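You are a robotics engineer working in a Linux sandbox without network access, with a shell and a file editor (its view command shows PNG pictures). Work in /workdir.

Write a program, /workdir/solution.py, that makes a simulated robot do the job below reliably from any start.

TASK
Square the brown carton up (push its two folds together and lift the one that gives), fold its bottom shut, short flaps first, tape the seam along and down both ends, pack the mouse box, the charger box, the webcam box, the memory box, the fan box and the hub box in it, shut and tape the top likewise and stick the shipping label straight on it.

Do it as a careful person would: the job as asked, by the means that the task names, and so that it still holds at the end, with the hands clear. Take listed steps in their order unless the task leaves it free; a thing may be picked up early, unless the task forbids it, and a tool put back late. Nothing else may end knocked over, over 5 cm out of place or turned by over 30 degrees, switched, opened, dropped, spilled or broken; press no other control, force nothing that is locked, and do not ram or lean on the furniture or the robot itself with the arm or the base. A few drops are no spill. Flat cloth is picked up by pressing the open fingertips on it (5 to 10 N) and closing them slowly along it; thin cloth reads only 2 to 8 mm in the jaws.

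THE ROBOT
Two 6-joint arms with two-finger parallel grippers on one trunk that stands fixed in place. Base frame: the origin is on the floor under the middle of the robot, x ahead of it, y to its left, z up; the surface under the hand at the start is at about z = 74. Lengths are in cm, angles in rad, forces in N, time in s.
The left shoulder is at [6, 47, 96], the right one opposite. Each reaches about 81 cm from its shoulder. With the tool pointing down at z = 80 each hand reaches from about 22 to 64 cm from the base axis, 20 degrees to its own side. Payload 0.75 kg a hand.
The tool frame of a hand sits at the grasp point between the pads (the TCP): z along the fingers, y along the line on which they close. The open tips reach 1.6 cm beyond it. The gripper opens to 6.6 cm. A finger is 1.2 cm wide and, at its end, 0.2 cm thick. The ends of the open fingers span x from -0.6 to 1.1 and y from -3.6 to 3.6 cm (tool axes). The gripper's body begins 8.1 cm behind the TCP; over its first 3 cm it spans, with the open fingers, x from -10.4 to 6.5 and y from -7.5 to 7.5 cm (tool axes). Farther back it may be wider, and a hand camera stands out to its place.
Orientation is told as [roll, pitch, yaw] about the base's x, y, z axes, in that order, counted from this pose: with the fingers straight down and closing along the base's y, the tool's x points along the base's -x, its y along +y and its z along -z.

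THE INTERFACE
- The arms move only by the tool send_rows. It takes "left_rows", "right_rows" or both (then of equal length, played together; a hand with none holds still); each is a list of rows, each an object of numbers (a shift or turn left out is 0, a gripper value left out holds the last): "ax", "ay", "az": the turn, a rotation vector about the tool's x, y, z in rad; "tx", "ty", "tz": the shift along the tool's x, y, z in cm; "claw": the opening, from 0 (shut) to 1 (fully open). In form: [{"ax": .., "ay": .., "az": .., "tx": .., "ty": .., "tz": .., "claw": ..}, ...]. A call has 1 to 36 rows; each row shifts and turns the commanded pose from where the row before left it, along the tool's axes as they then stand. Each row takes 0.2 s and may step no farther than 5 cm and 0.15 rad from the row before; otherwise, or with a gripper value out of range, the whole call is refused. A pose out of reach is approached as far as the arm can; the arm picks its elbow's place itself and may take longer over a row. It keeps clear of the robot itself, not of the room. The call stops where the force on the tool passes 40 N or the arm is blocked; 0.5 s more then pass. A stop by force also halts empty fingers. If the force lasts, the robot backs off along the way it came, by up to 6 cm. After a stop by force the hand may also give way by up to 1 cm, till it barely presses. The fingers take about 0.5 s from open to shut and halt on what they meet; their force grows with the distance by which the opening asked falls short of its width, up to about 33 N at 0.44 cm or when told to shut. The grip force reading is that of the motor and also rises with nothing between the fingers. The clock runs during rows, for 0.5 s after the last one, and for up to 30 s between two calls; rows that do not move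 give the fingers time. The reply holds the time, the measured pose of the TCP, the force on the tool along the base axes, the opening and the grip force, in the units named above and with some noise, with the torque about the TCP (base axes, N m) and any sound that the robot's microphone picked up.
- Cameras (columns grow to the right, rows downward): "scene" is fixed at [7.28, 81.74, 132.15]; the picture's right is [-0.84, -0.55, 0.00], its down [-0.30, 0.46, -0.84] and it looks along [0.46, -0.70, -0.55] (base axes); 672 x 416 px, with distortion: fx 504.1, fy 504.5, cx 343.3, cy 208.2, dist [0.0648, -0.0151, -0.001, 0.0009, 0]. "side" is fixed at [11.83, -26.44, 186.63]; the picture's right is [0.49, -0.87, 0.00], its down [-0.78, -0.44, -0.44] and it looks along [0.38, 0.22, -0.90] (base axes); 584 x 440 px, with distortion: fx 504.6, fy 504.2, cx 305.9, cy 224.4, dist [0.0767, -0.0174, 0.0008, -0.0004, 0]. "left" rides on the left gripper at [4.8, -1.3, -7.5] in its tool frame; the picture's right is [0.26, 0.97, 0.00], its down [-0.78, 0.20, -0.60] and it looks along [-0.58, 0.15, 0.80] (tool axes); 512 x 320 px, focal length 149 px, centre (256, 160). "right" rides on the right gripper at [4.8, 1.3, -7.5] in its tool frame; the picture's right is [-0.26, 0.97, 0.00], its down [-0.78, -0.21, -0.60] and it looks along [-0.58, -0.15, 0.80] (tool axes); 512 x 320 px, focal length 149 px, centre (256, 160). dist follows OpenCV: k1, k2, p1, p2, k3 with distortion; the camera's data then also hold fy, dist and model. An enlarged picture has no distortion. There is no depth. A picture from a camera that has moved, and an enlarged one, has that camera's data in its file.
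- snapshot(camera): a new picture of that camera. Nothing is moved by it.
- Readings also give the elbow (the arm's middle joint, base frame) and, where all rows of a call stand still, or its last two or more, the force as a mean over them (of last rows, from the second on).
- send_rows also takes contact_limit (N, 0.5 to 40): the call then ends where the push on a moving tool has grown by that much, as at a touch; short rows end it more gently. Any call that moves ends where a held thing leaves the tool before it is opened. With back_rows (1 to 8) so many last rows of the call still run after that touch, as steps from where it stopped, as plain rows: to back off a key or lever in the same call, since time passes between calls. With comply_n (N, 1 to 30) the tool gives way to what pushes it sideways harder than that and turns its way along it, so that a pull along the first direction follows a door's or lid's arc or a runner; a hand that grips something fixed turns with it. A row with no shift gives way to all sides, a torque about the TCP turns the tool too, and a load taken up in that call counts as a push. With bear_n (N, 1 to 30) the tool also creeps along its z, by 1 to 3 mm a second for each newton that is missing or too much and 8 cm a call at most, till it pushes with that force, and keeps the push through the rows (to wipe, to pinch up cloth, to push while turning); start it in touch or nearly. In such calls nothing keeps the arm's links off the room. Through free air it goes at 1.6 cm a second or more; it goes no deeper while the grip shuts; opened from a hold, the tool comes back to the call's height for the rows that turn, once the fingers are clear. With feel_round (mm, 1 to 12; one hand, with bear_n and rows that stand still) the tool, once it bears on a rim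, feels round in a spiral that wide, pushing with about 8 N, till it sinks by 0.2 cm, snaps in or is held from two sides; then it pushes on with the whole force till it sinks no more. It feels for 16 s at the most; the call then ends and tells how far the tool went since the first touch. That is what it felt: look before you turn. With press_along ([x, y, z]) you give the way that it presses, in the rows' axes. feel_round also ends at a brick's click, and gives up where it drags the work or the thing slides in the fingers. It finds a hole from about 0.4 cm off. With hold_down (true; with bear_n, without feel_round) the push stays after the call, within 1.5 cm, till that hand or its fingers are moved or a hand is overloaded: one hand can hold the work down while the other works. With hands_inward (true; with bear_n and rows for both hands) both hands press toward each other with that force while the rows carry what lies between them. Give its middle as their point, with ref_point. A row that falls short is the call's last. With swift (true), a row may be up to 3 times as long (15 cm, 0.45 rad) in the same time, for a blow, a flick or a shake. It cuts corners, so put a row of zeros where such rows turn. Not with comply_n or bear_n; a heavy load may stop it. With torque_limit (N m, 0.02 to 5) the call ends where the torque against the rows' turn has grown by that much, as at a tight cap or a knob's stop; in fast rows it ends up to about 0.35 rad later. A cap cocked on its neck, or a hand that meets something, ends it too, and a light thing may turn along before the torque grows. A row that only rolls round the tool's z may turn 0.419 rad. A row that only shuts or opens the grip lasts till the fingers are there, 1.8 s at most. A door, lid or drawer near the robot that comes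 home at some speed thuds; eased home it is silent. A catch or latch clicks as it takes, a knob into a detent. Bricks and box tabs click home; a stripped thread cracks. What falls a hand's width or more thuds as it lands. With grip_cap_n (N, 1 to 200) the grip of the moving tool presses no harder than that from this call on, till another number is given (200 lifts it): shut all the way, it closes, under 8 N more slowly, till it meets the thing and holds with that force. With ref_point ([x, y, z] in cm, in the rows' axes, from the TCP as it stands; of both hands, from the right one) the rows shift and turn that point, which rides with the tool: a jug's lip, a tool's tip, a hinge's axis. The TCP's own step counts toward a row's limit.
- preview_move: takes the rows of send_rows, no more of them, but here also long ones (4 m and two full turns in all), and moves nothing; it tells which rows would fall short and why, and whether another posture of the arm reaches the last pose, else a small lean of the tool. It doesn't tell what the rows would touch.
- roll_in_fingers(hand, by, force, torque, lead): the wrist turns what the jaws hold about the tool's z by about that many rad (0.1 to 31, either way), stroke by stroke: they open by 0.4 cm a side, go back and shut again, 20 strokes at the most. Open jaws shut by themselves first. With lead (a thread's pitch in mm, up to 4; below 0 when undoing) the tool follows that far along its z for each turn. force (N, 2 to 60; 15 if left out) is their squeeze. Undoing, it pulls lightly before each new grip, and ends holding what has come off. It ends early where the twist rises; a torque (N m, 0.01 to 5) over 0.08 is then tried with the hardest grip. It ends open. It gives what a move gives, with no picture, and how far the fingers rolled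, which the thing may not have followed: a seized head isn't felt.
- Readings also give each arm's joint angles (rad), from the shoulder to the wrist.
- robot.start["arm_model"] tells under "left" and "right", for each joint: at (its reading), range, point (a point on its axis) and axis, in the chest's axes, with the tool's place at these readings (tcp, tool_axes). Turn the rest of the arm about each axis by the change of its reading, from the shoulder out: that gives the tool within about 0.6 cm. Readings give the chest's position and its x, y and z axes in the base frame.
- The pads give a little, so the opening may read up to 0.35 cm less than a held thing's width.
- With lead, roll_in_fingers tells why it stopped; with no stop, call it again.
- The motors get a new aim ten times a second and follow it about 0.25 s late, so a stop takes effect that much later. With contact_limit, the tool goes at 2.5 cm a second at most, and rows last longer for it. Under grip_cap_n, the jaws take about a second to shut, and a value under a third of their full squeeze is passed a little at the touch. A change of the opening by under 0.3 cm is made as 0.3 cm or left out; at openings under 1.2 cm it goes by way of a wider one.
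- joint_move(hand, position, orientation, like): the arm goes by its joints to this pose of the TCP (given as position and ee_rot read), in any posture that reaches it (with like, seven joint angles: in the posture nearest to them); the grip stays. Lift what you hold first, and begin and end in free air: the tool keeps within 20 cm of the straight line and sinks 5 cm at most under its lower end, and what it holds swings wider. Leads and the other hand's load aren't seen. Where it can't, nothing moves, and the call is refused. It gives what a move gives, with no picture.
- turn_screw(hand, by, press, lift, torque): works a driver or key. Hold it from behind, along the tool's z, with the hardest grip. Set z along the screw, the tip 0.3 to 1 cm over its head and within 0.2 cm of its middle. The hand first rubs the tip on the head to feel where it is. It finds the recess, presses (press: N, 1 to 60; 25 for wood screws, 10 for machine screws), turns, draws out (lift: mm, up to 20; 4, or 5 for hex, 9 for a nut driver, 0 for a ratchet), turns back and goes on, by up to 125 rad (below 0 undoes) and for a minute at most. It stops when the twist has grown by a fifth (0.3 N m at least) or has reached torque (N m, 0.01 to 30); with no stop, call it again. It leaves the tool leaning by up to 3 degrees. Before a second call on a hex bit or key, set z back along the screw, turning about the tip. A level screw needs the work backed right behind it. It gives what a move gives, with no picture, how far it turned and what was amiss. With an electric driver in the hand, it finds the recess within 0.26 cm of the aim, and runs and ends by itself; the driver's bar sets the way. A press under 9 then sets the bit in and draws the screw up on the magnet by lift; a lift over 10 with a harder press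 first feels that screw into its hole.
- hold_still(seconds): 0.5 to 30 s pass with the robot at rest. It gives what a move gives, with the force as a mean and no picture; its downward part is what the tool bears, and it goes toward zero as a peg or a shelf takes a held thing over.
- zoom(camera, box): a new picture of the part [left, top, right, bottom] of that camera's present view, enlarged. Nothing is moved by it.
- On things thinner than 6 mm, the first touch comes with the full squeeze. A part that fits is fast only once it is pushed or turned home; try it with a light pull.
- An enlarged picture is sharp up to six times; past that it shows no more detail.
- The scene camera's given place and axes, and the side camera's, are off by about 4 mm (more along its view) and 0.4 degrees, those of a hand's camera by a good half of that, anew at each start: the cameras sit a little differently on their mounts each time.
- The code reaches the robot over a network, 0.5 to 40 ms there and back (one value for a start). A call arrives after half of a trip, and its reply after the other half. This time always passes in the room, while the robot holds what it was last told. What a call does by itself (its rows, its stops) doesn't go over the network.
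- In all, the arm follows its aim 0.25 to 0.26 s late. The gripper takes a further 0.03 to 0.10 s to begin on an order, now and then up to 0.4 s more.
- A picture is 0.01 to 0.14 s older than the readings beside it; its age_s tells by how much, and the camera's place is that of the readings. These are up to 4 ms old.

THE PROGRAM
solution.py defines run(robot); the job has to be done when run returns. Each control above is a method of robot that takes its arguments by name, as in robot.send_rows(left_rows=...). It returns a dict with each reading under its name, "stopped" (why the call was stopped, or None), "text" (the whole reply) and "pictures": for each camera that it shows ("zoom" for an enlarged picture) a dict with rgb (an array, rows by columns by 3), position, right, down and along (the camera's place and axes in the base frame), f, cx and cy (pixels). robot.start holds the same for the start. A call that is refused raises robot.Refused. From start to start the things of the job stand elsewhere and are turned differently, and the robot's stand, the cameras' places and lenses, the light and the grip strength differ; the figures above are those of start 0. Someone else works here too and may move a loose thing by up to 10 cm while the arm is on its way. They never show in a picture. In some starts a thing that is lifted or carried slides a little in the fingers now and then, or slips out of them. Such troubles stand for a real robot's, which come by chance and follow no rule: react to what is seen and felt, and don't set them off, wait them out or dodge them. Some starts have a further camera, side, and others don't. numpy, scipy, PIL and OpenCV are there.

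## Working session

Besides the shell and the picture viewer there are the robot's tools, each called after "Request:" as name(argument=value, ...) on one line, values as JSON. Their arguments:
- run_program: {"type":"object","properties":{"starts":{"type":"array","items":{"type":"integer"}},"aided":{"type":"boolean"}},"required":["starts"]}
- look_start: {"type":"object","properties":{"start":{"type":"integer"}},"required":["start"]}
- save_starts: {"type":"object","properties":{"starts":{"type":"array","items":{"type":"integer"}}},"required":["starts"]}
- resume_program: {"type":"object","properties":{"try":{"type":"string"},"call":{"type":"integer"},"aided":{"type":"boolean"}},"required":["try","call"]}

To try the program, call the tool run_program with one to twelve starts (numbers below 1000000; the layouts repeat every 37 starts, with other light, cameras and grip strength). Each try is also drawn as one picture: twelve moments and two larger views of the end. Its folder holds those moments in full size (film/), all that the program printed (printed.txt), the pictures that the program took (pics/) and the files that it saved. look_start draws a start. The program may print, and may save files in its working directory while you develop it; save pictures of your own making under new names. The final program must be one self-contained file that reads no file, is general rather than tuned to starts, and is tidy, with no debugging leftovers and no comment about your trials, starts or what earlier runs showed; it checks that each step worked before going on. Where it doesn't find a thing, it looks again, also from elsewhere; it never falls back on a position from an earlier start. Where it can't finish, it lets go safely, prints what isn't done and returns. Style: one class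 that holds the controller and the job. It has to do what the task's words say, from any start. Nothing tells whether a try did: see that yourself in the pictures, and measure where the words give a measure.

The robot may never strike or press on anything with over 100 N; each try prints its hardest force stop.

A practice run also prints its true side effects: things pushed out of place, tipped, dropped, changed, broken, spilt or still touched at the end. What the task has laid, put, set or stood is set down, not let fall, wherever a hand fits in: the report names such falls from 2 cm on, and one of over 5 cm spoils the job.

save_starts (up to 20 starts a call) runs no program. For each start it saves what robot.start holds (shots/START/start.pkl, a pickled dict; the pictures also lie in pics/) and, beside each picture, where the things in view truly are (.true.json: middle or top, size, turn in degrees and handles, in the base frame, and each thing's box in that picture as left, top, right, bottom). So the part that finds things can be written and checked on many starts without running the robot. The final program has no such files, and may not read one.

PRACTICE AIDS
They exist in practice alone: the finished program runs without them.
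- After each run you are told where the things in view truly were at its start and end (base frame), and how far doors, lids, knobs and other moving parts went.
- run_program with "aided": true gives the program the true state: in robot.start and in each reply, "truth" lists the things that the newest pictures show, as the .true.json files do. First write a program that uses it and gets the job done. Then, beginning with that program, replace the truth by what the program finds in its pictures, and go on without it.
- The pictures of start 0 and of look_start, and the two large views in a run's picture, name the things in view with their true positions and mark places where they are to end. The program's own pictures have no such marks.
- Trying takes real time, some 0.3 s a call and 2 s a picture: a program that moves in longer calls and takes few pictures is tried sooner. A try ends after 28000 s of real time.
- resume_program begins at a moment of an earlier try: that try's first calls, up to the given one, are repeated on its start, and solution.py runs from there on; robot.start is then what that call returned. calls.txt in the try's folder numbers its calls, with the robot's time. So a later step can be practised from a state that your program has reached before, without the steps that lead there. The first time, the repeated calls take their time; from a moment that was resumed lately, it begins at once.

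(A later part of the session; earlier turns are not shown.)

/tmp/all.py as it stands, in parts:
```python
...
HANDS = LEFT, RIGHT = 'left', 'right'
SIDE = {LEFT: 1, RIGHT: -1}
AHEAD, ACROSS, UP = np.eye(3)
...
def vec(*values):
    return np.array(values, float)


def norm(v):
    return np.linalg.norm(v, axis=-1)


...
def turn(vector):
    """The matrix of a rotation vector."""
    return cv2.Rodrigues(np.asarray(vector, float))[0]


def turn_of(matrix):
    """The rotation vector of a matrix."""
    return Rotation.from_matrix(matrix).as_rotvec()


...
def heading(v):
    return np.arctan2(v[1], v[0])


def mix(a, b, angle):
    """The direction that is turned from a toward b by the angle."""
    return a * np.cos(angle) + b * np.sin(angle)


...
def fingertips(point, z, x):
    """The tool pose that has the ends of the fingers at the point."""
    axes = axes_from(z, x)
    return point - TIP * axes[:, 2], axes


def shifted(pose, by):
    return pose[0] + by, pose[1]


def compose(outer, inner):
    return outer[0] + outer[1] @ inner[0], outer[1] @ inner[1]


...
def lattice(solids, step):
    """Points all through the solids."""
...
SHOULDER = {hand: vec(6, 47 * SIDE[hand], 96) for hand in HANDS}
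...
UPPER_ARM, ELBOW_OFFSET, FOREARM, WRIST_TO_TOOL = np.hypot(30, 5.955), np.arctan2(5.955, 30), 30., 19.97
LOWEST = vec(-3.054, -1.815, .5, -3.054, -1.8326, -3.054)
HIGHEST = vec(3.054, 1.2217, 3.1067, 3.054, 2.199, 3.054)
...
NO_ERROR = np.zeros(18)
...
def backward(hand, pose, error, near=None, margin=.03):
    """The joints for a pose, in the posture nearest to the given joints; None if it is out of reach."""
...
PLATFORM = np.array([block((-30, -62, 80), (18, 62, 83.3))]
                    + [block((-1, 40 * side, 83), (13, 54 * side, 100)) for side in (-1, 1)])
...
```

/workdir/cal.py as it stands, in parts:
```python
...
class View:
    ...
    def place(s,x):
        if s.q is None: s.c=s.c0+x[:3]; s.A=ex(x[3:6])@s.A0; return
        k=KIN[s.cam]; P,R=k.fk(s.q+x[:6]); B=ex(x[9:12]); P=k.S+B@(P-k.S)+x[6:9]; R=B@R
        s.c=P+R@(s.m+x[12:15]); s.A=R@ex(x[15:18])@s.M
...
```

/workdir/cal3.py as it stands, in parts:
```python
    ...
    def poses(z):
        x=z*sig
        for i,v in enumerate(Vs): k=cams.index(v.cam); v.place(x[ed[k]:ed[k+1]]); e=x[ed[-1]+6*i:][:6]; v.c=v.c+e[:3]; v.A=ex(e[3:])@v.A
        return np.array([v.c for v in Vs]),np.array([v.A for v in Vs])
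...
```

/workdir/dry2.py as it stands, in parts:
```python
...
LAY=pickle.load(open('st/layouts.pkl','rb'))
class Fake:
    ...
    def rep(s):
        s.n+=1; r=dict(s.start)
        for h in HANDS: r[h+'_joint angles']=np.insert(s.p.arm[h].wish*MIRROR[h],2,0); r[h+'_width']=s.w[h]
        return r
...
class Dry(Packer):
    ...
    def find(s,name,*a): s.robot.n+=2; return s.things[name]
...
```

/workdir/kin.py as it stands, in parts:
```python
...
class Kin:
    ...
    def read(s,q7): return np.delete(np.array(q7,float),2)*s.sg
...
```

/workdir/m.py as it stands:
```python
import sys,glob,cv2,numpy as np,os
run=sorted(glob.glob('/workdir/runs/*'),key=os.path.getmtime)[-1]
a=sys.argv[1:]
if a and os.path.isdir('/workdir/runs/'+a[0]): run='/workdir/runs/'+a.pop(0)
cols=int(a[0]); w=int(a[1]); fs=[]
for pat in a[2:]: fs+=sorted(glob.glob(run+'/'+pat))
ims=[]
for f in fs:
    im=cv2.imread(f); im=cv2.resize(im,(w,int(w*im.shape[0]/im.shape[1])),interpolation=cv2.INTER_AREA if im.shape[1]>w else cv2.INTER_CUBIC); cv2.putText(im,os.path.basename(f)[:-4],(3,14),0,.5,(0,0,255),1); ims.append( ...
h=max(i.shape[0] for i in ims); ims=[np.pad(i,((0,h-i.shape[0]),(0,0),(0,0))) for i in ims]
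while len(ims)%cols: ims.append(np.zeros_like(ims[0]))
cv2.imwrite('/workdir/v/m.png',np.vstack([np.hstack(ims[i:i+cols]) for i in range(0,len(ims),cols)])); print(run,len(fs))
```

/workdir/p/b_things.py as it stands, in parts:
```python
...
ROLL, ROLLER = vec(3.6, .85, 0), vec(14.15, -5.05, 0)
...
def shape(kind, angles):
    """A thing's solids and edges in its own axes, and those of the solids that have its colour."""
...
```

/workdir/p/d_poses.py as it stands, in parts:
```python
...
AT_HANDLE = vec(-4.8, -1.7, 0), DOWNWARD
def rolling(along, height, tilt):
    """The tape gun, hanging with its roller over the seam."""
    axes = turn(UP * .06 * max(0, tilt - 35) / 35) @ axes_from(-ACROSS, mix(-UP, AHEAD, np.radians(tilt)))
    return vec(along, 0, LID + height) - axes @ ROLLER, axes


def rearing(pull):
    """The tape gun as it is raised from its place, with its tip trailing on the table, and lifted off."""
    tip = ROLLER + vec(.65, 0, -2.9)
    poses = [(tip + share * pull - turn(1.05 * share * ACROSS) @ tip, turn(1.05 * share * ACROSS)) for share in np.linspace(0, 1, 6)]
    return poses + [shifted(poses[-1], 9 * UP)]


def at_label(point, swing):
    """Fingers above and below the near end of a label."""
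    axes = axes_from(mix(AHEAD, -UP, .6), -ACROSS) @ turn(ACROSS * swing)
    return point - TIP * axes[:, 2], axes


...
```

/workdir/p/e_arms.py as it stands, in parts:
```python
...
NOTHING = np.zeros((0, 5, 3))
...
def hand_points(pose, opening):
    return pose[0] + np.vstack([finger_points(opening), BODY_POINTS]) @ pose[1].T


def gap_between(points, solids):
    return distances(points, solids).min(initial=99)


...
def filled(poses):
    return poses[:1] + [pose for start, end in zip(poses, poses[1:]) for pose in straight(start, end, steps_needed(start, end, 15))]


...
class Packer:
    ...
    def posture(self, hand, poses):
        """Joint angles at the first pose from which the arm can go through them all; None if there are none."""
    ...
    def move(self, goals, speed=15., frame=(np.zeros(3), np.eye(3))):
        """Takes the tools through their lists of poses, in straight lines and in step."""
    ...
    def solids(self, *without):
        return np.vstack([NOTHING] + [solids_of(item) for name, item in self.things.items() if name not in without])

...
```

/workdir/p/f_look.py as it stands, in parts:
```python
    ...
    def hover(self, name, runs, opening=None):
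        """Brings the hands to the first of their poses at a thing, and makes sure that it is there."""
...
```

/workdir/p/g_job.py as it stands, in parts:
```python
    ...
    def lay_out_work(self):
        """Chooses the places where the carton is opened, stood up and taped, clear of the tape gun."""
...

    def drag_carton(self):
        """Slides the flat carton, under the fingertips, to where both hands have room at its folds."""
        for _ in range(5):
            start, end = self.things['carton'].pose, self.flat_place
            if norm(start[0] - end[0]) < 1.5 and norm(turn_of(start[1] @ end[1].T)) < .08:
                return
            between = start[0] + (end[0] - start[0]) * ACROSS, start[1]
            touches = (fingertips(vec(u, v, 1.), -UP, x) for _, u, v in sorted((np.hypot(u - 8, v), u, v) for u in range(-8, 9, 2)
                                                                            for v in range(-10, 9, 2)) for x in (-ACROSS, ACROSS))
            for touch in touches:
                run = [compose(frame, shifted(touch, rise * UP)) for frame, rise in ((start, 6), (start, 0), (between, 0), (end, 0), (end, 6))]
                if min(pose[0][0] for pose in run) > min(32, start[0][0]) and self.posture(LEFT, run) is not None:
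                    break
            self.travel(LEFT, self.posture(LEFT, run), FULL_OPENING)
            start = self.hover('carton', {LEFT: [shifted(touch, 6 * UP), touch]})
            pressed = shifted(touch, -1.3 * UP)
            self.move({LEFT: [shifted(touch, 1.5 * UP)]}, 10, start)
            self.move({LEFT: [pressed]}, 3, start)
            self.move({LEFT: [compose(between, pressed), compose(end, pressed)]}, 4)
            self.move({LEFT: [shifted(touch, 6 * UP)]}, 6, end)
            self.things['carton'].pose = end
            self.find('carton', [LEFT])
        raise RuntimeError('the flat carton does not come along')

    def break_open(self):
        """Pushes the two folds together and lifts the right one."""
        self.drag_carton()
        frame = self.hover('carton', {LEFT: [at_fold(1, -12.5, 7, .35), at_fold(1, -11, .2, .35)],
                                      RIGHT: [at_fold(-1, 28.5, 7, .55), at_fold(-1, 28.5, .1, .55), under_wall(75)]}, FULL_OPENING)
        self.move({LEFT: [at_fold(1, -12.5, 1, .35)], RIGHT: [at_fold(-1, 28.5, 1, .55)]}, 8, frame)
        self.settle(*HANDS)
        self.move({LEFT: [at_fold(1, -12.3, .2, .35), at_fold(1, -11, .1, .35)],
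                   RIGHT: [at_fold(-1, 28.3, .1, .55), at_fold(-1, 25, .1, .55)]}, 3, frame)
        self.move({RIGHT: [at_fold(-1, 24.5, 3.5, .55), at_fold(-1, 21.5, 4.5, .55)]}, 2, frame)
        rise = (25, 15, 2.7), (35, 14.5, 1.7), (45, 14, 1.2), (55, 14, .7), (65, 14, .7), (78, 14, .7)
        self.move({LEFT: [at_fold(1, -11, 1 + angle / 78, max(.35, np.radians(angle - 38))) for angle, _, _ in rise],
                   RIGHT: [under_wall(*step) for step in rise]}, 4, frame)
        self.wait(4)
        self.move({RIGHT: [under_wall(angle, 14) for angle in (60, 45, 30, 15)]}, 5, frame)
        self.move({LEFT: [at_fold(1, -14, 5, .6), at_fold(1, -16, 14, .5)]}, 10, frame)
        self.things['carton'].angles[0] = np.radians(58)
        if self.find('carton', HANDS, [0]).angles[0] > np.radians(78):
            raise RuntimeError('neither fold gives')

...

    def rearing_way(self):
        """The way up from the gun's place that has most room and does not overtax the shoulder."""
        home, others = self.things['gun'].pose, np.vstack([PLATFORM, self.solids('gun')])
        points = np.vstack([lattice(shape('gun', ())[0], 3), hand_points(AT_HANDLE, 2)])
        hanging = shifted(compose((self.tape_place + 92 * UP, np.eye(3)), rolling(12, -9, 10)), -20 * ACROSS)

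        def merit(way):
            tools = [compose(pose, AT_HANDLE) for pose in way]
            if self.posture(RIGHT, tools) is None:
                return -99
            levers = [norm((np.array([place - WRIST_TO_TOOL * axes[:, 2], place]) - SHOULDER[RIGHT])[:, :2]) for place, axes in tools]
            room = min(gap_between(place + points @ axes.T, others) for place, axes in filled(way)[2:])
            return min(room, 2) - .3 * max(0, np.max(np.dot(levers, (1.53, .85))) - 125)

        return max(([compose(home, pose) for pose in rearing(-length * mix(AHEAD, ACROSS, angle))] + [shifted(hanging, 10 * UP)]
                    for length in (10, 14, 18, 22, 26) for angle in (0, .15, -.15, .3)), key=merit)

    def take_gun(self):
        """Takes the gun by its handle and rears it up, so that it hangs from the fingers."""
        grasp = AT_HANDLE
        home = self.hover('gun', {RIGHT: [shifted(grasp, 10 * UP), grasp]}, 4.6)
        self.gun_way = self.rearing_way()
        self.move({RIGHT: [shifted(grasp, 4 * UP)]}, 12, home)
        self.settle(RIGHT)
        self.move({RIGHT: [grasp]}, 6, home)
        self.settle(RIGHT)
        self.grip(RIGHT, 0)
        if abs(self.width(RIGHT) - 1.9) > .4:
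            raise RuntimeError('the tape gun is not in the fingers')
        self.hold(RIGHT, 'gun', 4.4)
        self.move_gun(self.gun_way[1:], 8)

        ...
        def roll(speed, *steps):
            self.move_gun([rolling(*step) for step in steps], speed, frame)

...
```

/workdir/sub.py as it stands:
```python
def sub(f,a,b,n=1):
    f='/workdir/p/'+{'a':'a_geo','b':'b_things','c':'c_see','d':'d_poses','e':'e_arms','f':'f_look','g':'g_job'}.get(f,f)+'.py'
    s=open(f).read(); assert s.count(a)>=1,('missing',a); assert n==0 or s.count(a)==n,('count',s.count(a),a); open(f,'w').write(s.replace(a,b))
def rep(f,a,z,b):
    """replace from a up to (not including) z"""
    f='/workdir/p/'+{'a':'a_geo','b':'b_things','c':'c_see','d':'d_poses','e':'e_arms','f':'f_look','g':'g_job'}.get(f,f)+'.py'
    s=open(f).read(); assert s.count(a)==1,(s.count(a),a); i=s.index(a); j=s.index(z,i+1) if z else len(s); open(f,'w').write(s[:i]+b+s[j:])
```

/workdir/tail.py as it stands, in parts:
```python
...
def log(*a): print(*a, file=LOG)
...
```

```bash
cd /workdir && python3 - <<'EOF'
from sub import *
rep('g','    def drag_carton(self):','    def break_open(self):','''    def touch(self, hand, frames):
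        """A pose of the fingertips on the flat carton that they can keep while it slides through these poses."""
        middle, along = (0, range(-8, 3, 2)) if hand == LEFT else (22, range(20, 25, 2))
        for u, v in sorted(itertools.product(along, range(-10, 11, 2)), key=lambda at: np.hypot(at[0] - middle, at[1])):
            for lean in 0, .1:
                pose = fingertips(vec(u, v, 1.1), mix(-UP, SIDE[hand] * AHEAD, lean), -ACROSS)
                run = [compose(frame, shifted(pose, rise * UP)) for frame in frames for rise in (5, 0)]
                if min(place[0] for place, _ in run) > min(31, frames[0][0][0]) and self.posture(hand, run) is not None:
                    return pose
        return None

    def drag_carton(self):
        """Slides the flat carton, under the fingertips, to where both hands have room at its folds."""
        for _ in range(5):
            start, end = self.things['carton'].pose, self.flat_place
            askew = norm(turn_of(start[1] @ end[1].T)) > .08
            if norm(start[0] - end[0]) < 1.5 and not askew:
                return
            between = start[0] + (end[0] - start[0]) * ACROSS, start[1]
            ways = [(HANDS, [between, end]), (HANDS, [(start[0], end[1])]), ([LEFT], [between, (end[0] - 5 * AHEAD, start[1])])]
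            for hands, frames in ways if askew else [([LEFT], [between, (end[0], start[1])])]:
                touches = {hand: self.touch(hand, [start] + frames) for hand in hands}
                if all(touches.values()):
                    break
            else:
                raise RuntimeError('the flat carton is out of reach')

            def at(rise, *frames):
                return {hand: [compose(frame, shifted(pose, rise * UP)) for frame in frames] for hand, pose in touches.items()}

            start = self.hover('carton', {hand: [shifted(pose, 5 * UP), pose] for hand, pose in touches.items()}, 3)
            self.move(at(1.5, start), 10)
            self.move(at(-.7, start), 3)
            self.move(at(-.7, *frames), 4)
            self.move(at(5, frames[-1]), 4)
            self.things['carton'].pose = frames[-1]
            self.find('carton', hands)
        raise RuntimeError('the flat carton does not come along')

''')
EOF
cat > x/g1.py <<'EOF'
import sys; sys.argv=['x','999']
src=open('dry2.py').read().split('for n in [int(a)')[0]; exec(src)
for n in (1,3,4,5,10,15,17,18,20,21,22):
    r=Fake(n); p=r.p=Dry(r); p.things=LAY[n]; p.lay_out_work()
    home=p.things['gun'].pose; print(n,home[0],np.degrees(heading(home[1][:,0])).round(),'feeder',p.things['feeder'].pose[0])
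    hanging = shifted(compose((p.tape_place + 92 * UP, np.eye(3)), rolling(12, -9, 10)), -20 * ACROSS)
    for L in (10,22):
        way=[compose(home, pose) for pose in rearing(-L*AHEAD)]+[shifted(hanging, 10 * UP)]
        q=None
        for w in filled([compose(w,AT_HANDLE) for w in way]):
            q=backward(RIGHT,w,NO_ERROR,q,-9)
            if q is None or (q<LOWEST+.03).any() or (q>HIGHEST-.03).any(): print('   ',L,w[0],w[1][:,2],q); break
EOF
python3 x/g1.py
```

```text
1 [ 52.4 -31.1  76.9] 6.0 feeder [ 49.6 -48.4  81.5]
    10 [ 48.48 -33.22  90.53] [-0.74 -0.08 -0.67] [0.26 1.08 0.52 0.17 2.37 0.23]
    22 [ 38.22 -34.3   92.44] [-0.86 -0.09 -0.5 ] [0.29 0.72 1.28 0.19 2.18 0.2 ]
3 [ 56.8 -25.4  76.9] 6.0 feeder [ 61.4 -43.8  81.5]
    10 [ 51.68 -27.65  87.89] [-0.59 -0.06 -0.81] None
    22 [ 42.97 -28.56  91.49] [-0.81 -0.08 -0.59] [0.36 0.92 0.87 0.27 2.27 0.33]
4 [ 42.6 -42.5  76.9] -3.0 feeder [ 64.2 -56.7  81.5]
    10 [ 40.08 -44.07  92.44] [-0.87  0.05 -0.5 ] [0.04 0.71 1.29 0.1  2.19 0.1 ]
    22 [ 28.09 -43.44 101.44] [-0.87  0.05 -0.5 ] [0.07 0.22 1.79 0.13 2.18 0.13]
5 [ 49.56 -39.72  76.9 ] 5.0 feeder [ 48.9 -55.9  81.5]
    10 [ 46.43 -41.67  91.49] [-0.81 -0.06 -0.59] [0.12 0.93 0.85 0.04 2.31 0.05]
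    22 [ 35.31 -42.56  96.94] [-0.86 -0.07 -0.5 ] [0.12 0.5  1.5  0.05 2.19 0.05]
10 [ 57.44 -21.01  76.9 ] -7.0 feeder [ 62.4 -37.4  81.5]
    10 [ 51.65 -22.    86.27] [-0.5   0.06 -0.87] None
    22 [ 43.26 -20.95  91.49] [-0.8   0.1  -0.59] [0.42 1.02 0.66 0.57 2.24 0.72]
15 [ 46.6 -28.6  76.9] 2.0 feeder [ 55.5 -49.7  81.5]
    10 [ 43.38 -30.41  91.49] [-0.81 -0.03 -0.59] [0.31 0.89 0.92 0.28 2.24 0.34]
    22 [ 32.23 -30.8   99.19] [-0.87 -0.03 -0.5 ] [0.37 0.46 1.48 0.36 2.19 0.38]
17 [ 44.35 -33.4   76.9 ] 4.0 feeder [ 57.7 -50.2  81.5]
    10 [ 42.02 -35.25  92.44] [-0.87 -0.05 -0.5 ] [0.24 0.84 1.05 0.2  2.29 0.22]
    22 [ 30.05 -35.98 101.44] [-0.87 -0.05 -0.5 ] [0.28 0.32 1.63 0.24 2.21 0.26]
18 [ 43.22 -29.86  76.9 ] -5.0 feeder [ 54.1 -50.1  81.5]
    10 [ 40.65 -31.36  92.44] [-0.86  0.07 -0.5 ] [0.27 0.8  1.12 0.38 2.21 0.41]
20 [ 47.58 -21.46  76.9 ] 9.0 feeder [ 47.  -41.   81.5]
    10 [ 43.76 -23.76  90.53] [-0.74 -0.11 -0.67] [0.45 1.   0.68 0.29 2.26 0.39]
    22 [ 33.57 -25.32  94.69] [-0.86 -0.13 -0.5 ] [0.5  0.66 1.3  0.36 2.17 0.39]
21 [ 49.93 -21.17  76.9 ] -0.0 feeder [ 62.7 -38.5  81.5]
    10 [ 45.8  -22.85  90.53] [-0.74  0.   -0.67] [0.41 1.14 0.41 0.44 2.34 0.6 ]
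    22 [ 35.48 -22.79  96.94] [-0.87  0.   -0.5 ] [0.48 0.7  1.15 0.53 2.22 0.59]
22 [ 45.07 -37.33  76.9 ] 1.0 feeder [ 53.5 -52.5  81.5]
    10 [ 42.66 -39.07  92.44] [-0.87 -0.01 -0.5 ] [0.15 0.83 1.06 0.15 2.29 0.17]
    22 [ 30.67 -39.27 101.44] [-0.87 -0.01 -0.5 ] [0.19 0.31 1.64 0.19 2.22 0.2 ]
```

```bash
cd /workdir && python3 - <<'EOF'
from sub import *
rep('d','def rearing(pull):','def at_label(','''def reared(pull, pitch, swing):
    """The tape gun in the axes of its place: raised on its tip, pulled along, and swung round its roll."""
    tip, raised = ROLLER + vec(.65, 0, -2.9), turn(pitch * ACROSS)
    axes = turn(-swing * UP) @ raised
    return tip + pull + raised @ (ROLL - tip) - axes @ ROLL, axes


''')
rep('g','    def rearing_way(self):','    def take_gun(self):','''    def rearing_way(self):
        """The way up from the gun's place that has most room and does not overtax the shoulder."""
        home, others = self.things['gun'].pose, np.vstack([PLATFORM, self.solids('gun')])
        points = np.vstack([lattice(shape('gun', ())[0], 3), hand_points(AT_HANDLE, 2)])
        hanging = compose((self.tape_place + vec(0, -20, 93), np.eye(3)), rolling(9, 0, 10))

        def way_along(pull):
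            """It swings no more than the wrist needs."""
            way, swing = [home], 0
            for share, rise in (.2, 0), (.4, 0), (.6, 0), (.8, 0), (1, 0), (1, 4), (1, 9):
                for swing in np.arange(swing, 2, .1):
                    pose = compose(home, reared(share * pull + rise * UP, 1.1 * share + .015 * rise, swing))
                    if backward(RIGHT, compose(pose, AT_HANDLE), self.error[RIGHT], margin=.1) is not None:
                        break
                way.append(pose)
            return way + [hanging]

        def merit(way):
            tools = [compose(pose, AT_HANDLE) for pose in way]
            if self.posture(RIGHT, tools) is None:
                return -99
            levers = [norm((np.array([place - WRIST_TO_TOOL * axes[:, 2], place]) - SHOULDER[RIGHT])[:, :2]) for place, axes in tools]
            room = min(gap_between(place + points @ axes.T, others) for place, axes in filled(way)[2:])
            return min(room, 2) - .3 * max(0, np.max(np.dot(levers, (1.53, .85))) - 125)

        return max((way_along(-length * mix(AHEAD, ACROSS, angle)) for length in (14, 18, 22, 26, 30) for angle in (0, .15, -.15, .3, .45)), key=merit)

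''')
EOF
./dryall
```

```text
6 FAIL a pose is out of reach @ ['square_up:1364', 'approach:1000'] y0 23  square_up/l/plat:0.5@1356
9 FAIL there is no free place for the webcam box @ ['make_room:1251', 'move_box:1243', 'set_box_down:1226'] y0 23  
12 ok y0 18  set_box_down/l/q5:0.4@1230
14 FAIL a pose is out of reach @ ['stick_label:1644', 'move:931'] y0 10  
15 ok y0 10  set_box_down/l/plat:-1.8@1228
18 FAIL a pose is out of reach @ ['stick_label:1644', 'move:931'] y0 11  
19 FAIL a pose is out of reach @ ['square_up:1364', 'approach:1000'] y0 21  
26 ok y0 9  take_gun/r/gun-feeder:-1.0@1574 put_gun_back/r/gun-feeder:-1.0@1585
27 ok y0 19  tape_seam/r/torque:-1.6@1599
28 ok y0 17  set_box_down/l/charger:0.4@1230 break_open/r/gun:0.3@1340 square_up/l/plat:0.5@1376
29 ok y0 15  stick_label/r/carton:-0.0@1646
30 FAIL there is no free place for the mouse box @ ['make_room:1251', 'move_box:1243', 'set_box_down:1226'] y0 25  
31 FAIL a pose is out of reach @ ['stick_label:1644', 'move:931'] y0 9  
```

```bash
cd /workdir && ./build keep=1 && cat > sm <<'EOF'
#!/bin/bash
# summary of all starts of the newest (or given) run
R=${1:-$(ls -t /workdir/runs | head -1 | cut -d_ -f1)}
for d in $(ls -d /workdir/runs/${R}_* | sort -t_ -k2.6n); do echo "== $(basename $d): $(grep STEP $d/log.txt | tail -1 | cut -c1-60) | $(tail -1 $d/log.txt | cut -c1-60)"; grep -E "ERROR|STOPPED|REFUSED|MISS|NOTHING|Traceback|Error:|out of reach" $d/log.txt | grep -v ABORT | cut -c1-${W:-230} | head -${N:-6}; done
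EOF
cat > sl <<'EOF'
#!/bin/bash
# ./sl RUN STEP [v]: log of one step
d=$(ls -d /workdir/runs/$1* | head -1)
awk -v s="$2" '/^STEP/{on=($2==s)} on' $d/log.txt | { [ -n "$3" ] && cat || grep -v "^    \."; } | sed -E 's/ +/ /g; s/\[ /[/g; s/ \]/]/g' | cut -c1-${W:-210}
EOF
chmod +x sm sl
```

```text
(no output)
```

Request:
run_program(starts=[2,7,1,4], aided=true)

```text
start 2: the program ran to its end; ended at 249 s after 147 calls; force stops 1, the hardest at 40 N; side effects: parcel left is still touched; picture: runs/071_start2/film.png
truly, at the start (base frame, cm): brown carton middle [42.0, 12.6, 74.2], turned -89.0 degrees; mouse box middle [36.4, 30.5, 75.9], turned -1.0 degrees; brown carton inside top [37.5, 12.5, 82.3], turned -89.0 degrees; charger box middle [41.8, 40.4, 75.7], turned -80.0 degrees; webcam box middle [49.4, 29.5, 76.3], turned -32.0 degrees; memory box middle [69.6, 39.2, 75.0], turned 28.0 degrees; fan box middle [56.1, 42.7, 75.2], turned -35.0 degrees; hub box middle [61.8, 15.4, 75.2], turned 8.0 degrees; shipping label middle [57.3, -41.5, 81.5], turned -74.0 degrees; brown carton back bottom flap middle [33.1, -3.5, 75.1], turned to 0.0 degrees (shut 90.0, open 0.0); brown carton back wall middle [42.2, -3.4, 75.1], turned to 178.0 degrees (shut 90.0, open 0.0); brown carton back top flap middle [51.4, -3.2, 75.1], turned to 0.0 degrees (shut 90.0, open 0.0); brown carton front bottom flap middle [32.8, 12.5, 74.2], turned to 0.0 degrees (shut 90.0, open 0.0); red tape gun middle [45.2, -20.8, 76.9], turned -5.0 degrees; brown carton left bottom flap middle [33.2, 15.5, 74.8], turned to 0.0 degrees (shut 90.0, open 0.0); brown carton left wall middle [41.9, 15.6, 74.8], turned to 2.0 degrees (shut 90.0, open 0.0)
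truly, at the end (base frame, cm): brown carton middle [45.7, 19.6, 74.4], turned -99.0 degrees; mouse box middle [44.5, 56.7, 75.9], turned -151.0 degrees; brown carton inside top [41.3, 20.4, 82.6], turned -99.0 degrees; charger box middle [41.8, 40.4, 75.7], turned -80.0 degrees; webcam box middle [55.0, 53.3, 76.3], turned -30.0 degrees; memory box middle [32.2, 50.7, 75.0], turned -120.0 degrees; fan box middle [56.1, 42.7, 75.2], turned -35.0 degrees; hub box middle [35.4, 59.8, 75.2], turned 180.0 degrees; shipping label middle [57.3, -41.5, 81.5], turned -74.0 degrees; brown carton left wall middle [46.2, 22.6, 75.5], turned to 5.4 degrees (shut 90.0, open 0.0); brown carton right wall middle [42.9, 0.8, 75.5], turned to 5.4 degrees (shut 90.0, open 0.0); brown carton back wall middle [43.3, 3.9, 76.6], turned to 174.6 degrees (shut 90.0, open 0.0); brown carton left top flap middle [54.8, 21.3, 75.5], turned to 0.0 degrees (shut 90.0, open 0.0); brown carton left bottom flap middle [37.6, 23.9, 75.5], turned to 0.0 degrees (shut 90.0, open 0.0); brown carton right top flap middle [51.5, -0.5, 75.5], turned to -0.0 degrees (shut 90.0, open 0.0); brown carton right bottom flap middle [34.2, 2.1, 75.5], turned to 0.1 degrees (shut 90.0, open 0.0)
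truly, parts that move: brown carton back bottom flap turns from 90 (shut) to 0 (open) degrees: 0 at the start, 0 to 0 on the way, 0 at the end; brown carton back wall turns from 90 (shut) to 0 (open) degrees: 178 at the start, 174.6 to 178 on the way, 174.6 at the end; brown carton back top flap turns from 90 (shut) to 0 (open) degrees: 0 at the start, 0 to 0 on the way, 0 at the end; brown carton front bottom flap turns from 90 (shut) to 0 (open) degrees: 0 at the start, 0 to 0.3 on the way, 0.3 at the end; brown carton left bottom flap turns from 90 (shut) to 0 (open) degrees: 0 at the start, 0 to 0 on the way, 0 at the end; brown carton left wall turns from 90 (shut) to 0 (open) degrees: 2 at the start, 2 to 5.4 on the way, 5.4 at the end; brown carton left top flap turns from 90 (shut) to 0 (open) degrees: 0 at the start, 0 to 0 on the way, 0 at the end; brown carton front top flap turns from 90 (shut) to 0 (open) degrees: 0 at the start, 0 to 0.1 on the way, 0.1 at the end

start 7: the program ran to its end; ended at 311 s after 179 calls; force stops 1, the hardest at 40 N; side effects: parcel right is still touched; parcel back is still touched; parcel left is still touched; parcel does not stay where it was left; picture: runs/071_start7/film.png
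truly, at the start (base frame, cm): brown carton middle [38.3, 10.3, 74.2], turned -70.0 degrees; mouse box middle [47.7, 34.4, 75.9], turned -76.0 degrees; brown carton inside top [34.1, 8.8, 82.3], turned -70.0 degrees; charger box middle [32.4, 45.8, 75.7], turned 35.0 degrees; webcam box middle [61.7, 29.8, 76.3], turned -133.0 degrees; memory box middle [44.0, 44.7, 75.0], turned -122.0 degrees; fan box middle [53.6, 48.4, 75.2], turned -87.0 degrees; hub box middle [60.6, 19.7, 75.2], turned -98.0 degrees; shipping label middle [61.9, -39.9, 81.5], turned -82.0 degrees; brown carton front bottom flap middle [29.7, 7.3, 74.2], turned to 0.0 degrees (shut 90.0, open 0.0); brown carton left bottom flap middle [29.1, 10.2, 74.8], turned to 0.0 degrees (shut 90.0, open 0.0); brown carton back bottom flap middle [35.1, -7.8, 75.1], turned to 0.0 degrees (shut 90.0, open 0.0); brown carton left wall middle [37.3, 13.1, 74.8], turned to 2.0 degrees (shut 90.0, open 0.0); brown carton right bottom flap middle [36.4, -10.5, 74.5], turned to -0.0 degrees (shut 90.0, open 0.0); brown carton back wall middle [43.7, -4.8, 75.1], turned to 178.0 degrees (shut 90.0, open 0.0); brown carton right wall middle [44.7, -7.6, 74.5], turned to 2.0 degrees (shut 90.0, open 0.0)
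truly, at the end (base frame, cm): brown carton middle [46.4, 15.6, 74.4], turned -99.0 degrees; mouse box middle [34.6, 58.7, 75.9], turned -60.0 degrees; brown carton inside top [42.0, 16.4, 82.5], turned -99.0 degrees; charger box middle [32.4, 45.8, 75.7], turned 35.0 degrees; webcam box middle [56.9, 58.6, 76.3], turned 30.0 degrees; memory box middle [44.0, 44.7, 75.0], turned -122.0 degrees; fan box middle [53.6, 48.4, 75.2], turned -87.0 degrees; hub box middle [44.9, 60.2, 75.2], turned 8.0 degrees; shipping label middle [61.9, -39.9, 81.5], turned -82.0 degrees; brown carton left wall middle [46.8, 18.6, 75.6], turned to 6.7 degrees (shut 90.0, open 0.0); brown carton right wall middle [43.5, -3.2, 75.6], turned to 6.7 degrees (shut 90.0, open 0.0); brown carton back wall middle [44.0, -0.1, 76.9], turned to 173.3 degrees (shut 90.0, open 0.0); brown carton left top flap middle [55.5, 17.3, 75.7], turned to 0.0 degrees (shut 90.0, open 0.0); brown carton left bottom flap middle [38.2, 19.9, 75.6], turned to 0.0 degrees (shut 90.0, open 0.0); brown carton right bottom flap middle [34.9, -1.9, 75.6], turned to 0.0 degrees (shut 90.0, open 0.0); brown carton right top flap middle [52.2, -4.5, 75.6], turned to 0.0 degrees (shut 90.0, open 0.0)
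truly, parts that move: brown carton front bottom flap turns from 90 (shut) to 0 (open) degrees: 0 at the start, 0 to 0.1 on the way, 0.1 at the end; brown carton left bottom flap turns from 90 (shut) to 0 (open) degrees: 0 at the start, 0 to 0 on the way, 0 at the end; brown carton back bottom flap turns from 90 (shut) to 0 (open) degrees: 0 at the start, 0 to 0 on the way, 0 at the end; brown carton left wall turns from 90 (shut) to 0 (open) degrees: 2 at the start, 2 to 6.8 on the way, 6.7 at the end; brown carton right bottom flap turns from 90 (shut) to 0 (open) degrees: -0 at the start, -0 to -0 on the way, 0 at the end; brown carton back wall turns from 90 (shut) to 0 (open) degrees: 178 at the start, 173.2 to 178 on the way, 173.3 at the end; brown carton right wall turns from 90 (shut) to 0 (open) degrees: 2 at the start, 2 to 6.8 on the way, 6.7 at the end; brown carton left top flap turns from 90 (shut) to 0 (open) degrees: 0 at the start, 0 to 0 on the way, 0 at the end

start 1: the program ran to its end; ended at 127 s after 59 calls; force stops 0; side effects: none; picture: runs/071_start1/film.png
truly, at the start (base frame, cm): brown carton middle [38.3, 0.1, 74.2], turned -60.0 degrees; mouse box middle [47.7, 19.9, 75.9], turned -99.0 degrees; brown carton inside top [34.4, -2.1, 82.3], turned -60.0 degrees; charger box middle [48.5, 30.9, 75.7], turned -175.0 degrees; webcam box middle [62.9, 34.0, 76.3], turned 23.0 degrees; memory box middle [32.7, 25.1, 75.0], turned -41.0 degrees; fan box middle [37.7, 43.3, 75.2], turned -104.0 degrees; hub box middle [58.2, 22.9, 75.2], turned 21.0 degrees; shipping label middle [49.6, -48.4, 81.5], turned -85.0 degrees; brown carton left bottom flap middle [29.2, -1.6, 74.8], turned to 0.0 degrees (shut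 90.0, open 0.0); brown carton front bottom flap middle [30.3, -4.4, 74.2], turned to 0.0 degrees (shut 90.0, open 0.0); brown carton left wall middle [36.8, 2.7, 74.8], turned to 2.0 degrees (shut 90.0, open 0.0); brown carton back bottom flap middle [38.2, -18.3, 75.1], turned to 0.0 degrees (shut 90.0, open 0.0); brown carton left top flap middle [44.4, 7.1, 74.8], turned to 0.0 degrees (shut 90.0, open 0.0); brown carton back wall middle [46.2, -13.8, 75.1], turned to 178.0 degrees (shut 90.0, open 0.0); brown carton front top flap middle [46.2, 4.6, 74.2], turned to 0.0 degrees (shut 90.0, open 0.0)
truly, at the end (base frame, cm): brown carton middle [38.3, 0.1, 74.2], turned -60.0 degrees; mouse box middle [47.7, 19.9, 75.9], turned -99.0 degrees; brown carton inside top [34.4, -2.1, 82.3], turned -60.0 degrees; charger box middle [48.5, 30.9, 75.7], turned -175.0 degrees; webcam box middle [62.9, 34.0, 76.3], turned 23.0 degrees; memory box middle [32.7, 25.1, 75.0], turned -41.0 degrees; fan box middle [37.7, 43.3, 75.2], turned -104.0 degrees; hub box middle [62.1, 15.8, 75.2], turned 20.0 degrees; shipping label middle [49.6, -48.4, 81.5], turned -85.0 degrees; brown carton left top flap middle [44.4, 7.1, 74.8], turned to 0.0 degrees (shut 90.0, open 0.0); brown carton front top flap middle [46.2, 4.6, 74.2], turned to 0.0 degrees (shut 90.0, open 0.0); brown carton left wall middle [36.8, 2.7, 74.8], turned to 2.0 degrees (shut 90.0, open 0.0); brown carton back top flap middle [54.1, -9.3, 75.1], turned to 0.0 degrees (shut 90.0, open 0.0); carton leaflet middle [82.5, -3.2, 87.3], turned -89.0 degrees; brown carton left bottom flap middle [29.2, -1.6, 74.8], turned to 0.0 degrees (shut 90.0, open 0.0); label feeder middle [52.2, -48.2, 77.7], turned -85.0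 degrees
truly, parts that move: brown carton left bottom flap turns from 90 (shut) to 0 (open) degrees: 0 at the start, 0 to 0 on the way, 0 at the end; brown carton front bottom flap turns from 90 (shut) to 0 (open) degrees: 0 at the start, 0 to 0 on the way, 0 at the end; brown carton left wall turns from 90 (shut) to 0 (open) degrees: 2 at the start, 2 to 2 on the way, 2 at the end; brown carton back bottom flap turns from 90 (shut) to 0 (open) degrees: 0 at the start, 0 to 0 on the way, 0 at the end; brown carton left top flap turns from 90 (shut) to 0 (open) degrees: 0 at the start, 0 to 0 on the way, 0 at the end; brown carton back wall turns from 90 (shut) to 0 (open) degrees: 178 at the start, 178 to 178 on the way, 178 at the end; brown carton front top flap turns from 90 (shut) to 0 (open) degrees: 0 at the start, 0 to 0 on the way, 0 at the end; brown carton back top flap turns from 90 (shut) to 0 (open) degrees: 0 at the start, 0 to 0 on the way, 0 at the end

start 4: the program ran to its end; ended at 210 s after 125 calls; force stops 0; side effects: none; picture: runs/071_start4/film.png
truly, at the start (base frame, cm): brown carton middle [44.5, 1.3, 74.2], turned -91.0 degrees; mouse box middle [33.2, 18.3, 75.9], turned -71.0 degrees; brown carton inside top [40.0, 1.3, 82.3], turned -91.0 degrees; charger box middle [42.4, 34.0, 75.7], turned -69.0 degrees; webcam box middle [63.4, 16.1, 76.3], turned -46.0 degrees; memory box middle [45.3, 21.3, 75.0], turned 156.0 degrees; fan box middle [65.4, -11.1, 75.2], turned 79.0 degrees; hub box middle [55.2, 27.7, 75.2], turned -3.0 degrees; shipping label middle [64.2, -56.7, 81.5], turned -97.0 degrees; brown carton back bottom flap middle [35.2, -14.6, 75.1], turned to 0.0 degrees (shut 90.0, open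 0.0); brown carton back wall middle [44.3, -14.7, 75.1], turned to 178.0 degrees (shut 90.0, open 0.0); brown carton front bottom flap middle [35.3, 1.4, 74.2], turned to 0.0 degrees (shut 90.0, open 0.0); brown carton left bottom flap middle [35.8, 4.4, 74.8], turned to 0.0 degrees (shut 90.0, open 0.0); brown carton left wall middle [44.5, 4.3, 74.8], turned to 2.0 degrees (shut 90.0, open 0.0); brown carton back top flap middle [53.4, -14.8, 75.1], turned to 0.0 degrees (shut 90.0, open 0.0); brown carton left top flap middle [53.3, 4.2, 74.8], turned to 0.0 degrees (shut 90.0, open 0.0)
truly, at the end (base frame, cm): brown carton middle [44.5, 1.3, 74.2], turned -91.0 degrees; mouse box middle [55.3, 59.8, 75.9], turned -90.0 degrees; brown carton inside top [40.0, 1.3, 82.3], turned -91.0 degrees; charger box middle [42.4, 34.0, 75.7], turned -69.0 degrees; webcam box middle [32.9, 58.3, 76.3], turned -90.0 degrees; memory box middle [43.2, 59.4, 75.0], turned 120.0 degrees; fan box middle [65.4, -11.1, 75.2], turned 79.0 degrees; hub box middle [44.8, 50.8, 75.2], turned -150.0 degrees; shipping label middle [64.2, -56.7, 81.5], turned -97.0 degrees; brown carton back top flap middle [53.4, -14.8, 75.1], turned to 0.0 degrees (shut 90.0, open 0.0); carton leaflet middle [81.6, -10.2, 87.3], turned -88.0 degrees; brown carton front top flap middle [53.6, 1.2, 74.2], turned to 0.0 degrees (shut 90.0, open 0.0); brown carton left top flap middle [53.3, 4.2, 74.8], turned to 0.0 degrees (shut 90.0, open 0.0); brown carton back wall middle [44.3, -14.7, 75.1], turned to 178.0 degrees (shut 90.0, open 0.0); brown carton left wall middle [44.5, 4.3, 74.8], turned to 2.0 degrees (shut 90.0, open 0.0); brown carton back bottom flap middle [35.2, -14.6, 75.1], turned to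 0.0 degrees (shut 90.0, open 0.0)
truly, parts that move: brown carton back bottom flap turns from 90 (shut) to 0 (open) degrees: 0 at the start, 0 to 0 on the way, 0 at the end; brown carton back wall turns from 90 (shut) to 0 (open) degrees: 178 at the start, 178 to 178 on the way, 178 at the end; brown carton front bottom flap turns from 90 (shut) to 0 (open) degrees: 0 at the start, 0 to 0 on the way, 0 at the end; brown carton left bottom flap turns from 90 (shut) to 0 (open) degrees: 0 at the start, 0 to 0 on the way, 0 at the end; brown carton left wall turns from 90 (shut) to 0 (open) degrees: 2 at the start, 2 to 2 on the way, 2 at the end; brown carton back top flap turns from 90 (shut) to 0 (open) degrees: 0 at the start, 0 to 0 on the way, 0 at the end; brown carton left top flap turns from 90 (shut) to 0 (open) degrees: 0 at the start, 0 to 0 on the way, 0 at the end; brown carton front top flap turns from 90 (shut) to 0 (open) degrees: 0 at the start, 0 to 0 on the way, 0 at the end
```

```bash
cd /workdir && ./sm
```

```text
== 071_start1: STEP 1 set the boxes aside call 52 t 102 real 72 | END call 59 t 127 real 80
ERROR 1 59 RuntimeError('the hub box is not in the fingers') ['make_room:1252', 'move_box:1243', 'take_box:1212']
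== 071_start2: STEP 2 square the carton up call 123 t 213 real 125 | END call 147 t 249 real 143
  STOPPED 147 stopped in row 17 (right hand): the force on the tool passed its limit at 40 N (the readings are from after the stop); the commanded pose is now the measured one
ERROR 2 147 RuntimeError('the arm stopped short (stopped in row 17 (right hand): the force on the tool passed its limit at 40 N (the readings are from after the stop); the commanded pose is now the measured one)') ['square_up:1356
== 071_start4: STEP 1 set the boxes aside call 52 t 104 real 71 | END call 125 t 210 real 123
ERROR 1 125 RuntimeError('there is no room for the fingers at the fan box') ['make_room:1252', 'move_box:1243', 'take_box:1202']
== 071_start7: STEP 2 square the carton up call 155 t 276 real 140 | END call 179 t 311 real 157
   68 MISS webcam webcam [54.87 57.15 76.3 ] yaw 138.5 q0.52 c0.51 moved 2.1 | err [-2.03 -1.45  0.  ] 18.5 tilt 0 | set_box_down:1235 move_box:1244 make_room:1252
   71 MISS webcam webcam [51.06 55.78 76.3 ] yaw 80.3 q0.40 c0.51 moved 6.1 | err [-5.84 -2.82  0.  ] -39.7 tilt 0 | set_box_down:1235 move_box:1244 make_room:1252
  STOPPED 179 stopped in row 17 (right hand): the force on the tool passed its limit at 40 N (the readings are from after the stop); the commanded pose is now the measured one
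ERROR 2 179 RuntimeError('the arm stopped short (stopped in row 17 (right hand): the force on the tool passed its limit at 40 N (the readings are from after the stop); the commanded pose is now the measured one)') ['square_up:1356
```

```bash
cd /workdir && ./sl 071_start1 1 v; ./sl 071_start2 2 v | tail -9; ./sl 071_start7 2 v | tail -7; ./sl 071_start4 1 v | tail -4; python3 m.py 071_start7 1 1300 f0068*.jpg f0071*.jpg f017*.jpg
```

```text
STEP 1 set the boxes aside call 52 t 102 real 72
 . 53 t123 l [58.3 22.8 83.5] lag[-0.1 0.1 0.4] F[-10. 5. -0.] w5.40 travel:993 approach:1002 hover:1077
 56 spot hub hub [58.35 22.62 75.2] yaw -69.3 q0.99 c0.72 moved 0.1 | err [0.15 -0.28 0.] -0.3 tilt 0 | hover:1078 take_box:1200 move_box:1243
 . 57 t124 l [58.5 22.7 79.2] lag[0.1 0.1 0.1] F[2. -0. 2.] w5.40 take_box:1203 move_box:1243 make_room:1252
 . 58 t125 l [58.3 22.6 76.2] lag[-0. 0. 0.1] F[-0. 1. 2.] w5.40 take_box:1205 move_box:1243 make_room:1252
 . 59 t127 l [58.2 22.7 75.8] lag[-0.2 0.1 -0.3] F[-1. 1. 1.] w0.00 grip:875 take_box:1208 move_box:1243
ERROR 1 59 RuntimeError('the hub box is not in the fingers') ['make_room:1252', 'move_box:1243', 'take_box:1212']
ABORT the hub box is not in the fingers
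END call 59 t 127 real 80
 143 spot carton lying [44.78 18. 74.] yaw -99.9 [88. 0. 0. 0. 0.] q0.71 c0.69 moved 0.1 | err [0.28 0.3 -0.2] 0.1 bab=0 bat=0 baw=178 frt=0 leb=0 let=0 lew=2 rib=-0 riw=2 | hover:1078 break_open:1337 square_up
 . 144 t242 l [47. 31. 76.6] lag[-0.1 0.1 0.1] F[-0. 1. 3.] w6.59 r [40. -10.9 76.5] lag[0.2 -0. 0.1] F[-4. -2. 3.] w6.59 break_open:1339 square_up:1356
 . 145 t243 r [39.7 -10.8 76.3] lag[-0.1 0.1 -0.] F[-4. -4. 2.] w6.59 settle:901 break_open:1340 square_up:1356
 . 146 t245 l [47.3 30.8 75.8] lag[0.6 1.4 0.2] F[-6. 18. 15.] w6.59 r [41.2 -8.6 75.9] lag[0.9 -1.1 0.4] F[-9. -28. 18.] w6.59 break_open:1341 square_up:1356
 STOPPED 147 stopped in row 17 (right hand): the force on the tool passed its limit at 40 N (the readings are from after the stop); the commanded pose is now the measured one
 . 147 t249 r [41.8 -7.8 77.8] lag[0. 0. 0.] F[3. 1. 0.] w6.59 break_open:1343 square_up:1356
ERROR 2 147 RuntimeError('the arm stopped short (stopped in row 17 (right hand): the force on the tool passed its limit at 40 N (the readings are from after the stop); the commanded pose is now the measured one
ABORT the arm stopped short (stopped in row 17 (right hand): the force on the tool passed its limit at 40 N (the readings are from after the stop); the commanded pose is now the measured one)
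END call 147 t 249 real 143
 . 177 t305 l [47. 26.4 76.5] lag[-0. -0.1 -0.] F[2. -0. 2.] w6.58 r [39.7 -15.2 76.3] lag[-0.2 0.1 -0.1] F[4. 3. -4.] w6.60 settle:901 break_open:1340 square_up:1356
 . 178 t308 l [47.4 26.4 75.8] lag[0.7 1.3 0.1] F[-9. 18. 14.] w6.60 r [41.6 -13. 76.] lag[1.2 -1.2 0.5] F[-8. -26. 19.] w6.60 break_open:1341 square_up:1356
 STOPPED 179 stopped in row 17 (right hand): the force on the tool passed its limit at 40 N (the readings are from after the stop); the commanded pose is now the measured one
 . 179 t311 r [42.1 -12. 78.2] lag[0. 0. 0.] F[1. -1. -1.] w6.60 break_open:1343 square_up:1356
ERROR 2 179 RuntimeError('the arm stopped short (stopped in row 17 (right hand): the force on the tool passed its limit at 40 N (the readings are from after the stop); the commanded pose is now the measured one
ABORT the arm stopped short (stopped in row 17 (right hand): the force on the tool passed its limit at 40 N (the readings are from after the stop); the commanded pose is now the measured one)
END call 179 t 311 real 157
 125 spot fan fan [65.86 -10.85 75.2] yaw 78.5 q0.82 c0.70 moved 0.6 | err [0.46 0.25 0.] -0.5 tilt 0 | hover:1078 take_box:1200 move_box:1243
ERROR 1 125 RuntimeError('there is no room for the fingers at the fan box') ['make_room:1252', 'move_box:1243', 'take_box:1202']
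ABORT there is no room for the fingers at the fan box
END call 125 t 210 real 123
/workdir/runs/071_start7 3
```

View /workdir/v/m.png

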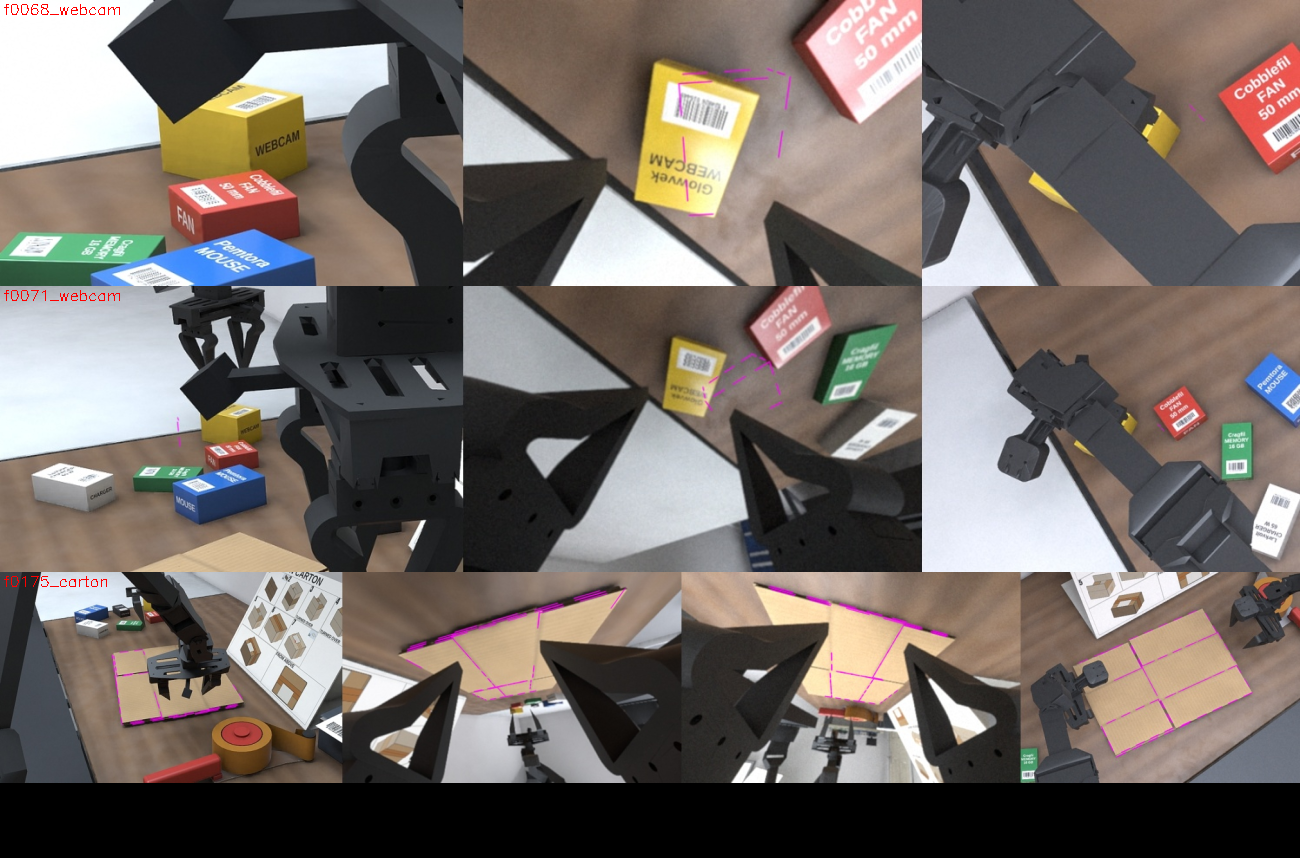

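```bash
cd /workdir && for r in 012 013 014 015 016 017; do echo "--- $r"; grep -v "^import\|^from\|^$" runs/${r}_start4/solution.py | wc -l; done; grep -v "^import\|^from\|^$" runs/015_start4/solution.py | cut -c1-220 | head -50; head -30 runs/015_start4/log.txt | cut -c1-200
```

```text
--- 012
13
--- 013
8
--- 014
15
--- 015
17
--- 016
17
--- 017
12
def run(robot):
    d=Dev(robot); d.load('d')
    c=V(45.2,.6,74); a=np.radians(-96); u=V(np.cos(a),np.sin(a),0); v=np.cross(UP,u)
    def hand(sg,uu,z,tilt):
        zz=-UP*np.cos(tilt)+sg*u*np.sin(tilt); return c+u*uu+UP*z-zz*1.6, toolx(zz,-sg*u)
    def arc(a,r=15,push=0): a=np.radians(a); return hand(-1,11.-push+r*np.cos(a),.3+r*np.sin(a),min(1.1,.55+a*.35))
    t=np.radians(50); zz=np.sin(t)*(v*.8+u*.6)-UP*np.cos(t); R=toolx(zz,-UP); tip=c+u*0-v*12-zz*1.6
    p,R1=d.aim(L); d.move({L:[(p+UP*14-u*6,R1),(tip-v*6-u*5+UP*16,R),(tip-v*3+UP*3,R),(tip+UP*2,R)]},claw={L:0},fix=.3); d.brief()
    d.move({L:(tip+UP*0,R)},speed=4); d.brief()
    d.move({Rt:arc(20,14)},speed=5); d.brief('rel')
    d.zoom('scene',c+u*5+UP*6,22,'a0')
    for top in (90,110,125):
        d.move({Rt:[arc(a,13) for a in np.arange(30,top+1,5)]},speed=8); d.brief(top)
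        d.zoom('scene',c+u*5+UP*6,22,f'a{top}')
        d.move({Rt:[arc(a,13) for a in np.arange(top,29,-5)]},speed=4); d.brief('rel')
        d.r=robot.hold_still(seconds=3); d.n+=1; d.brief()
    d.save('e')
```

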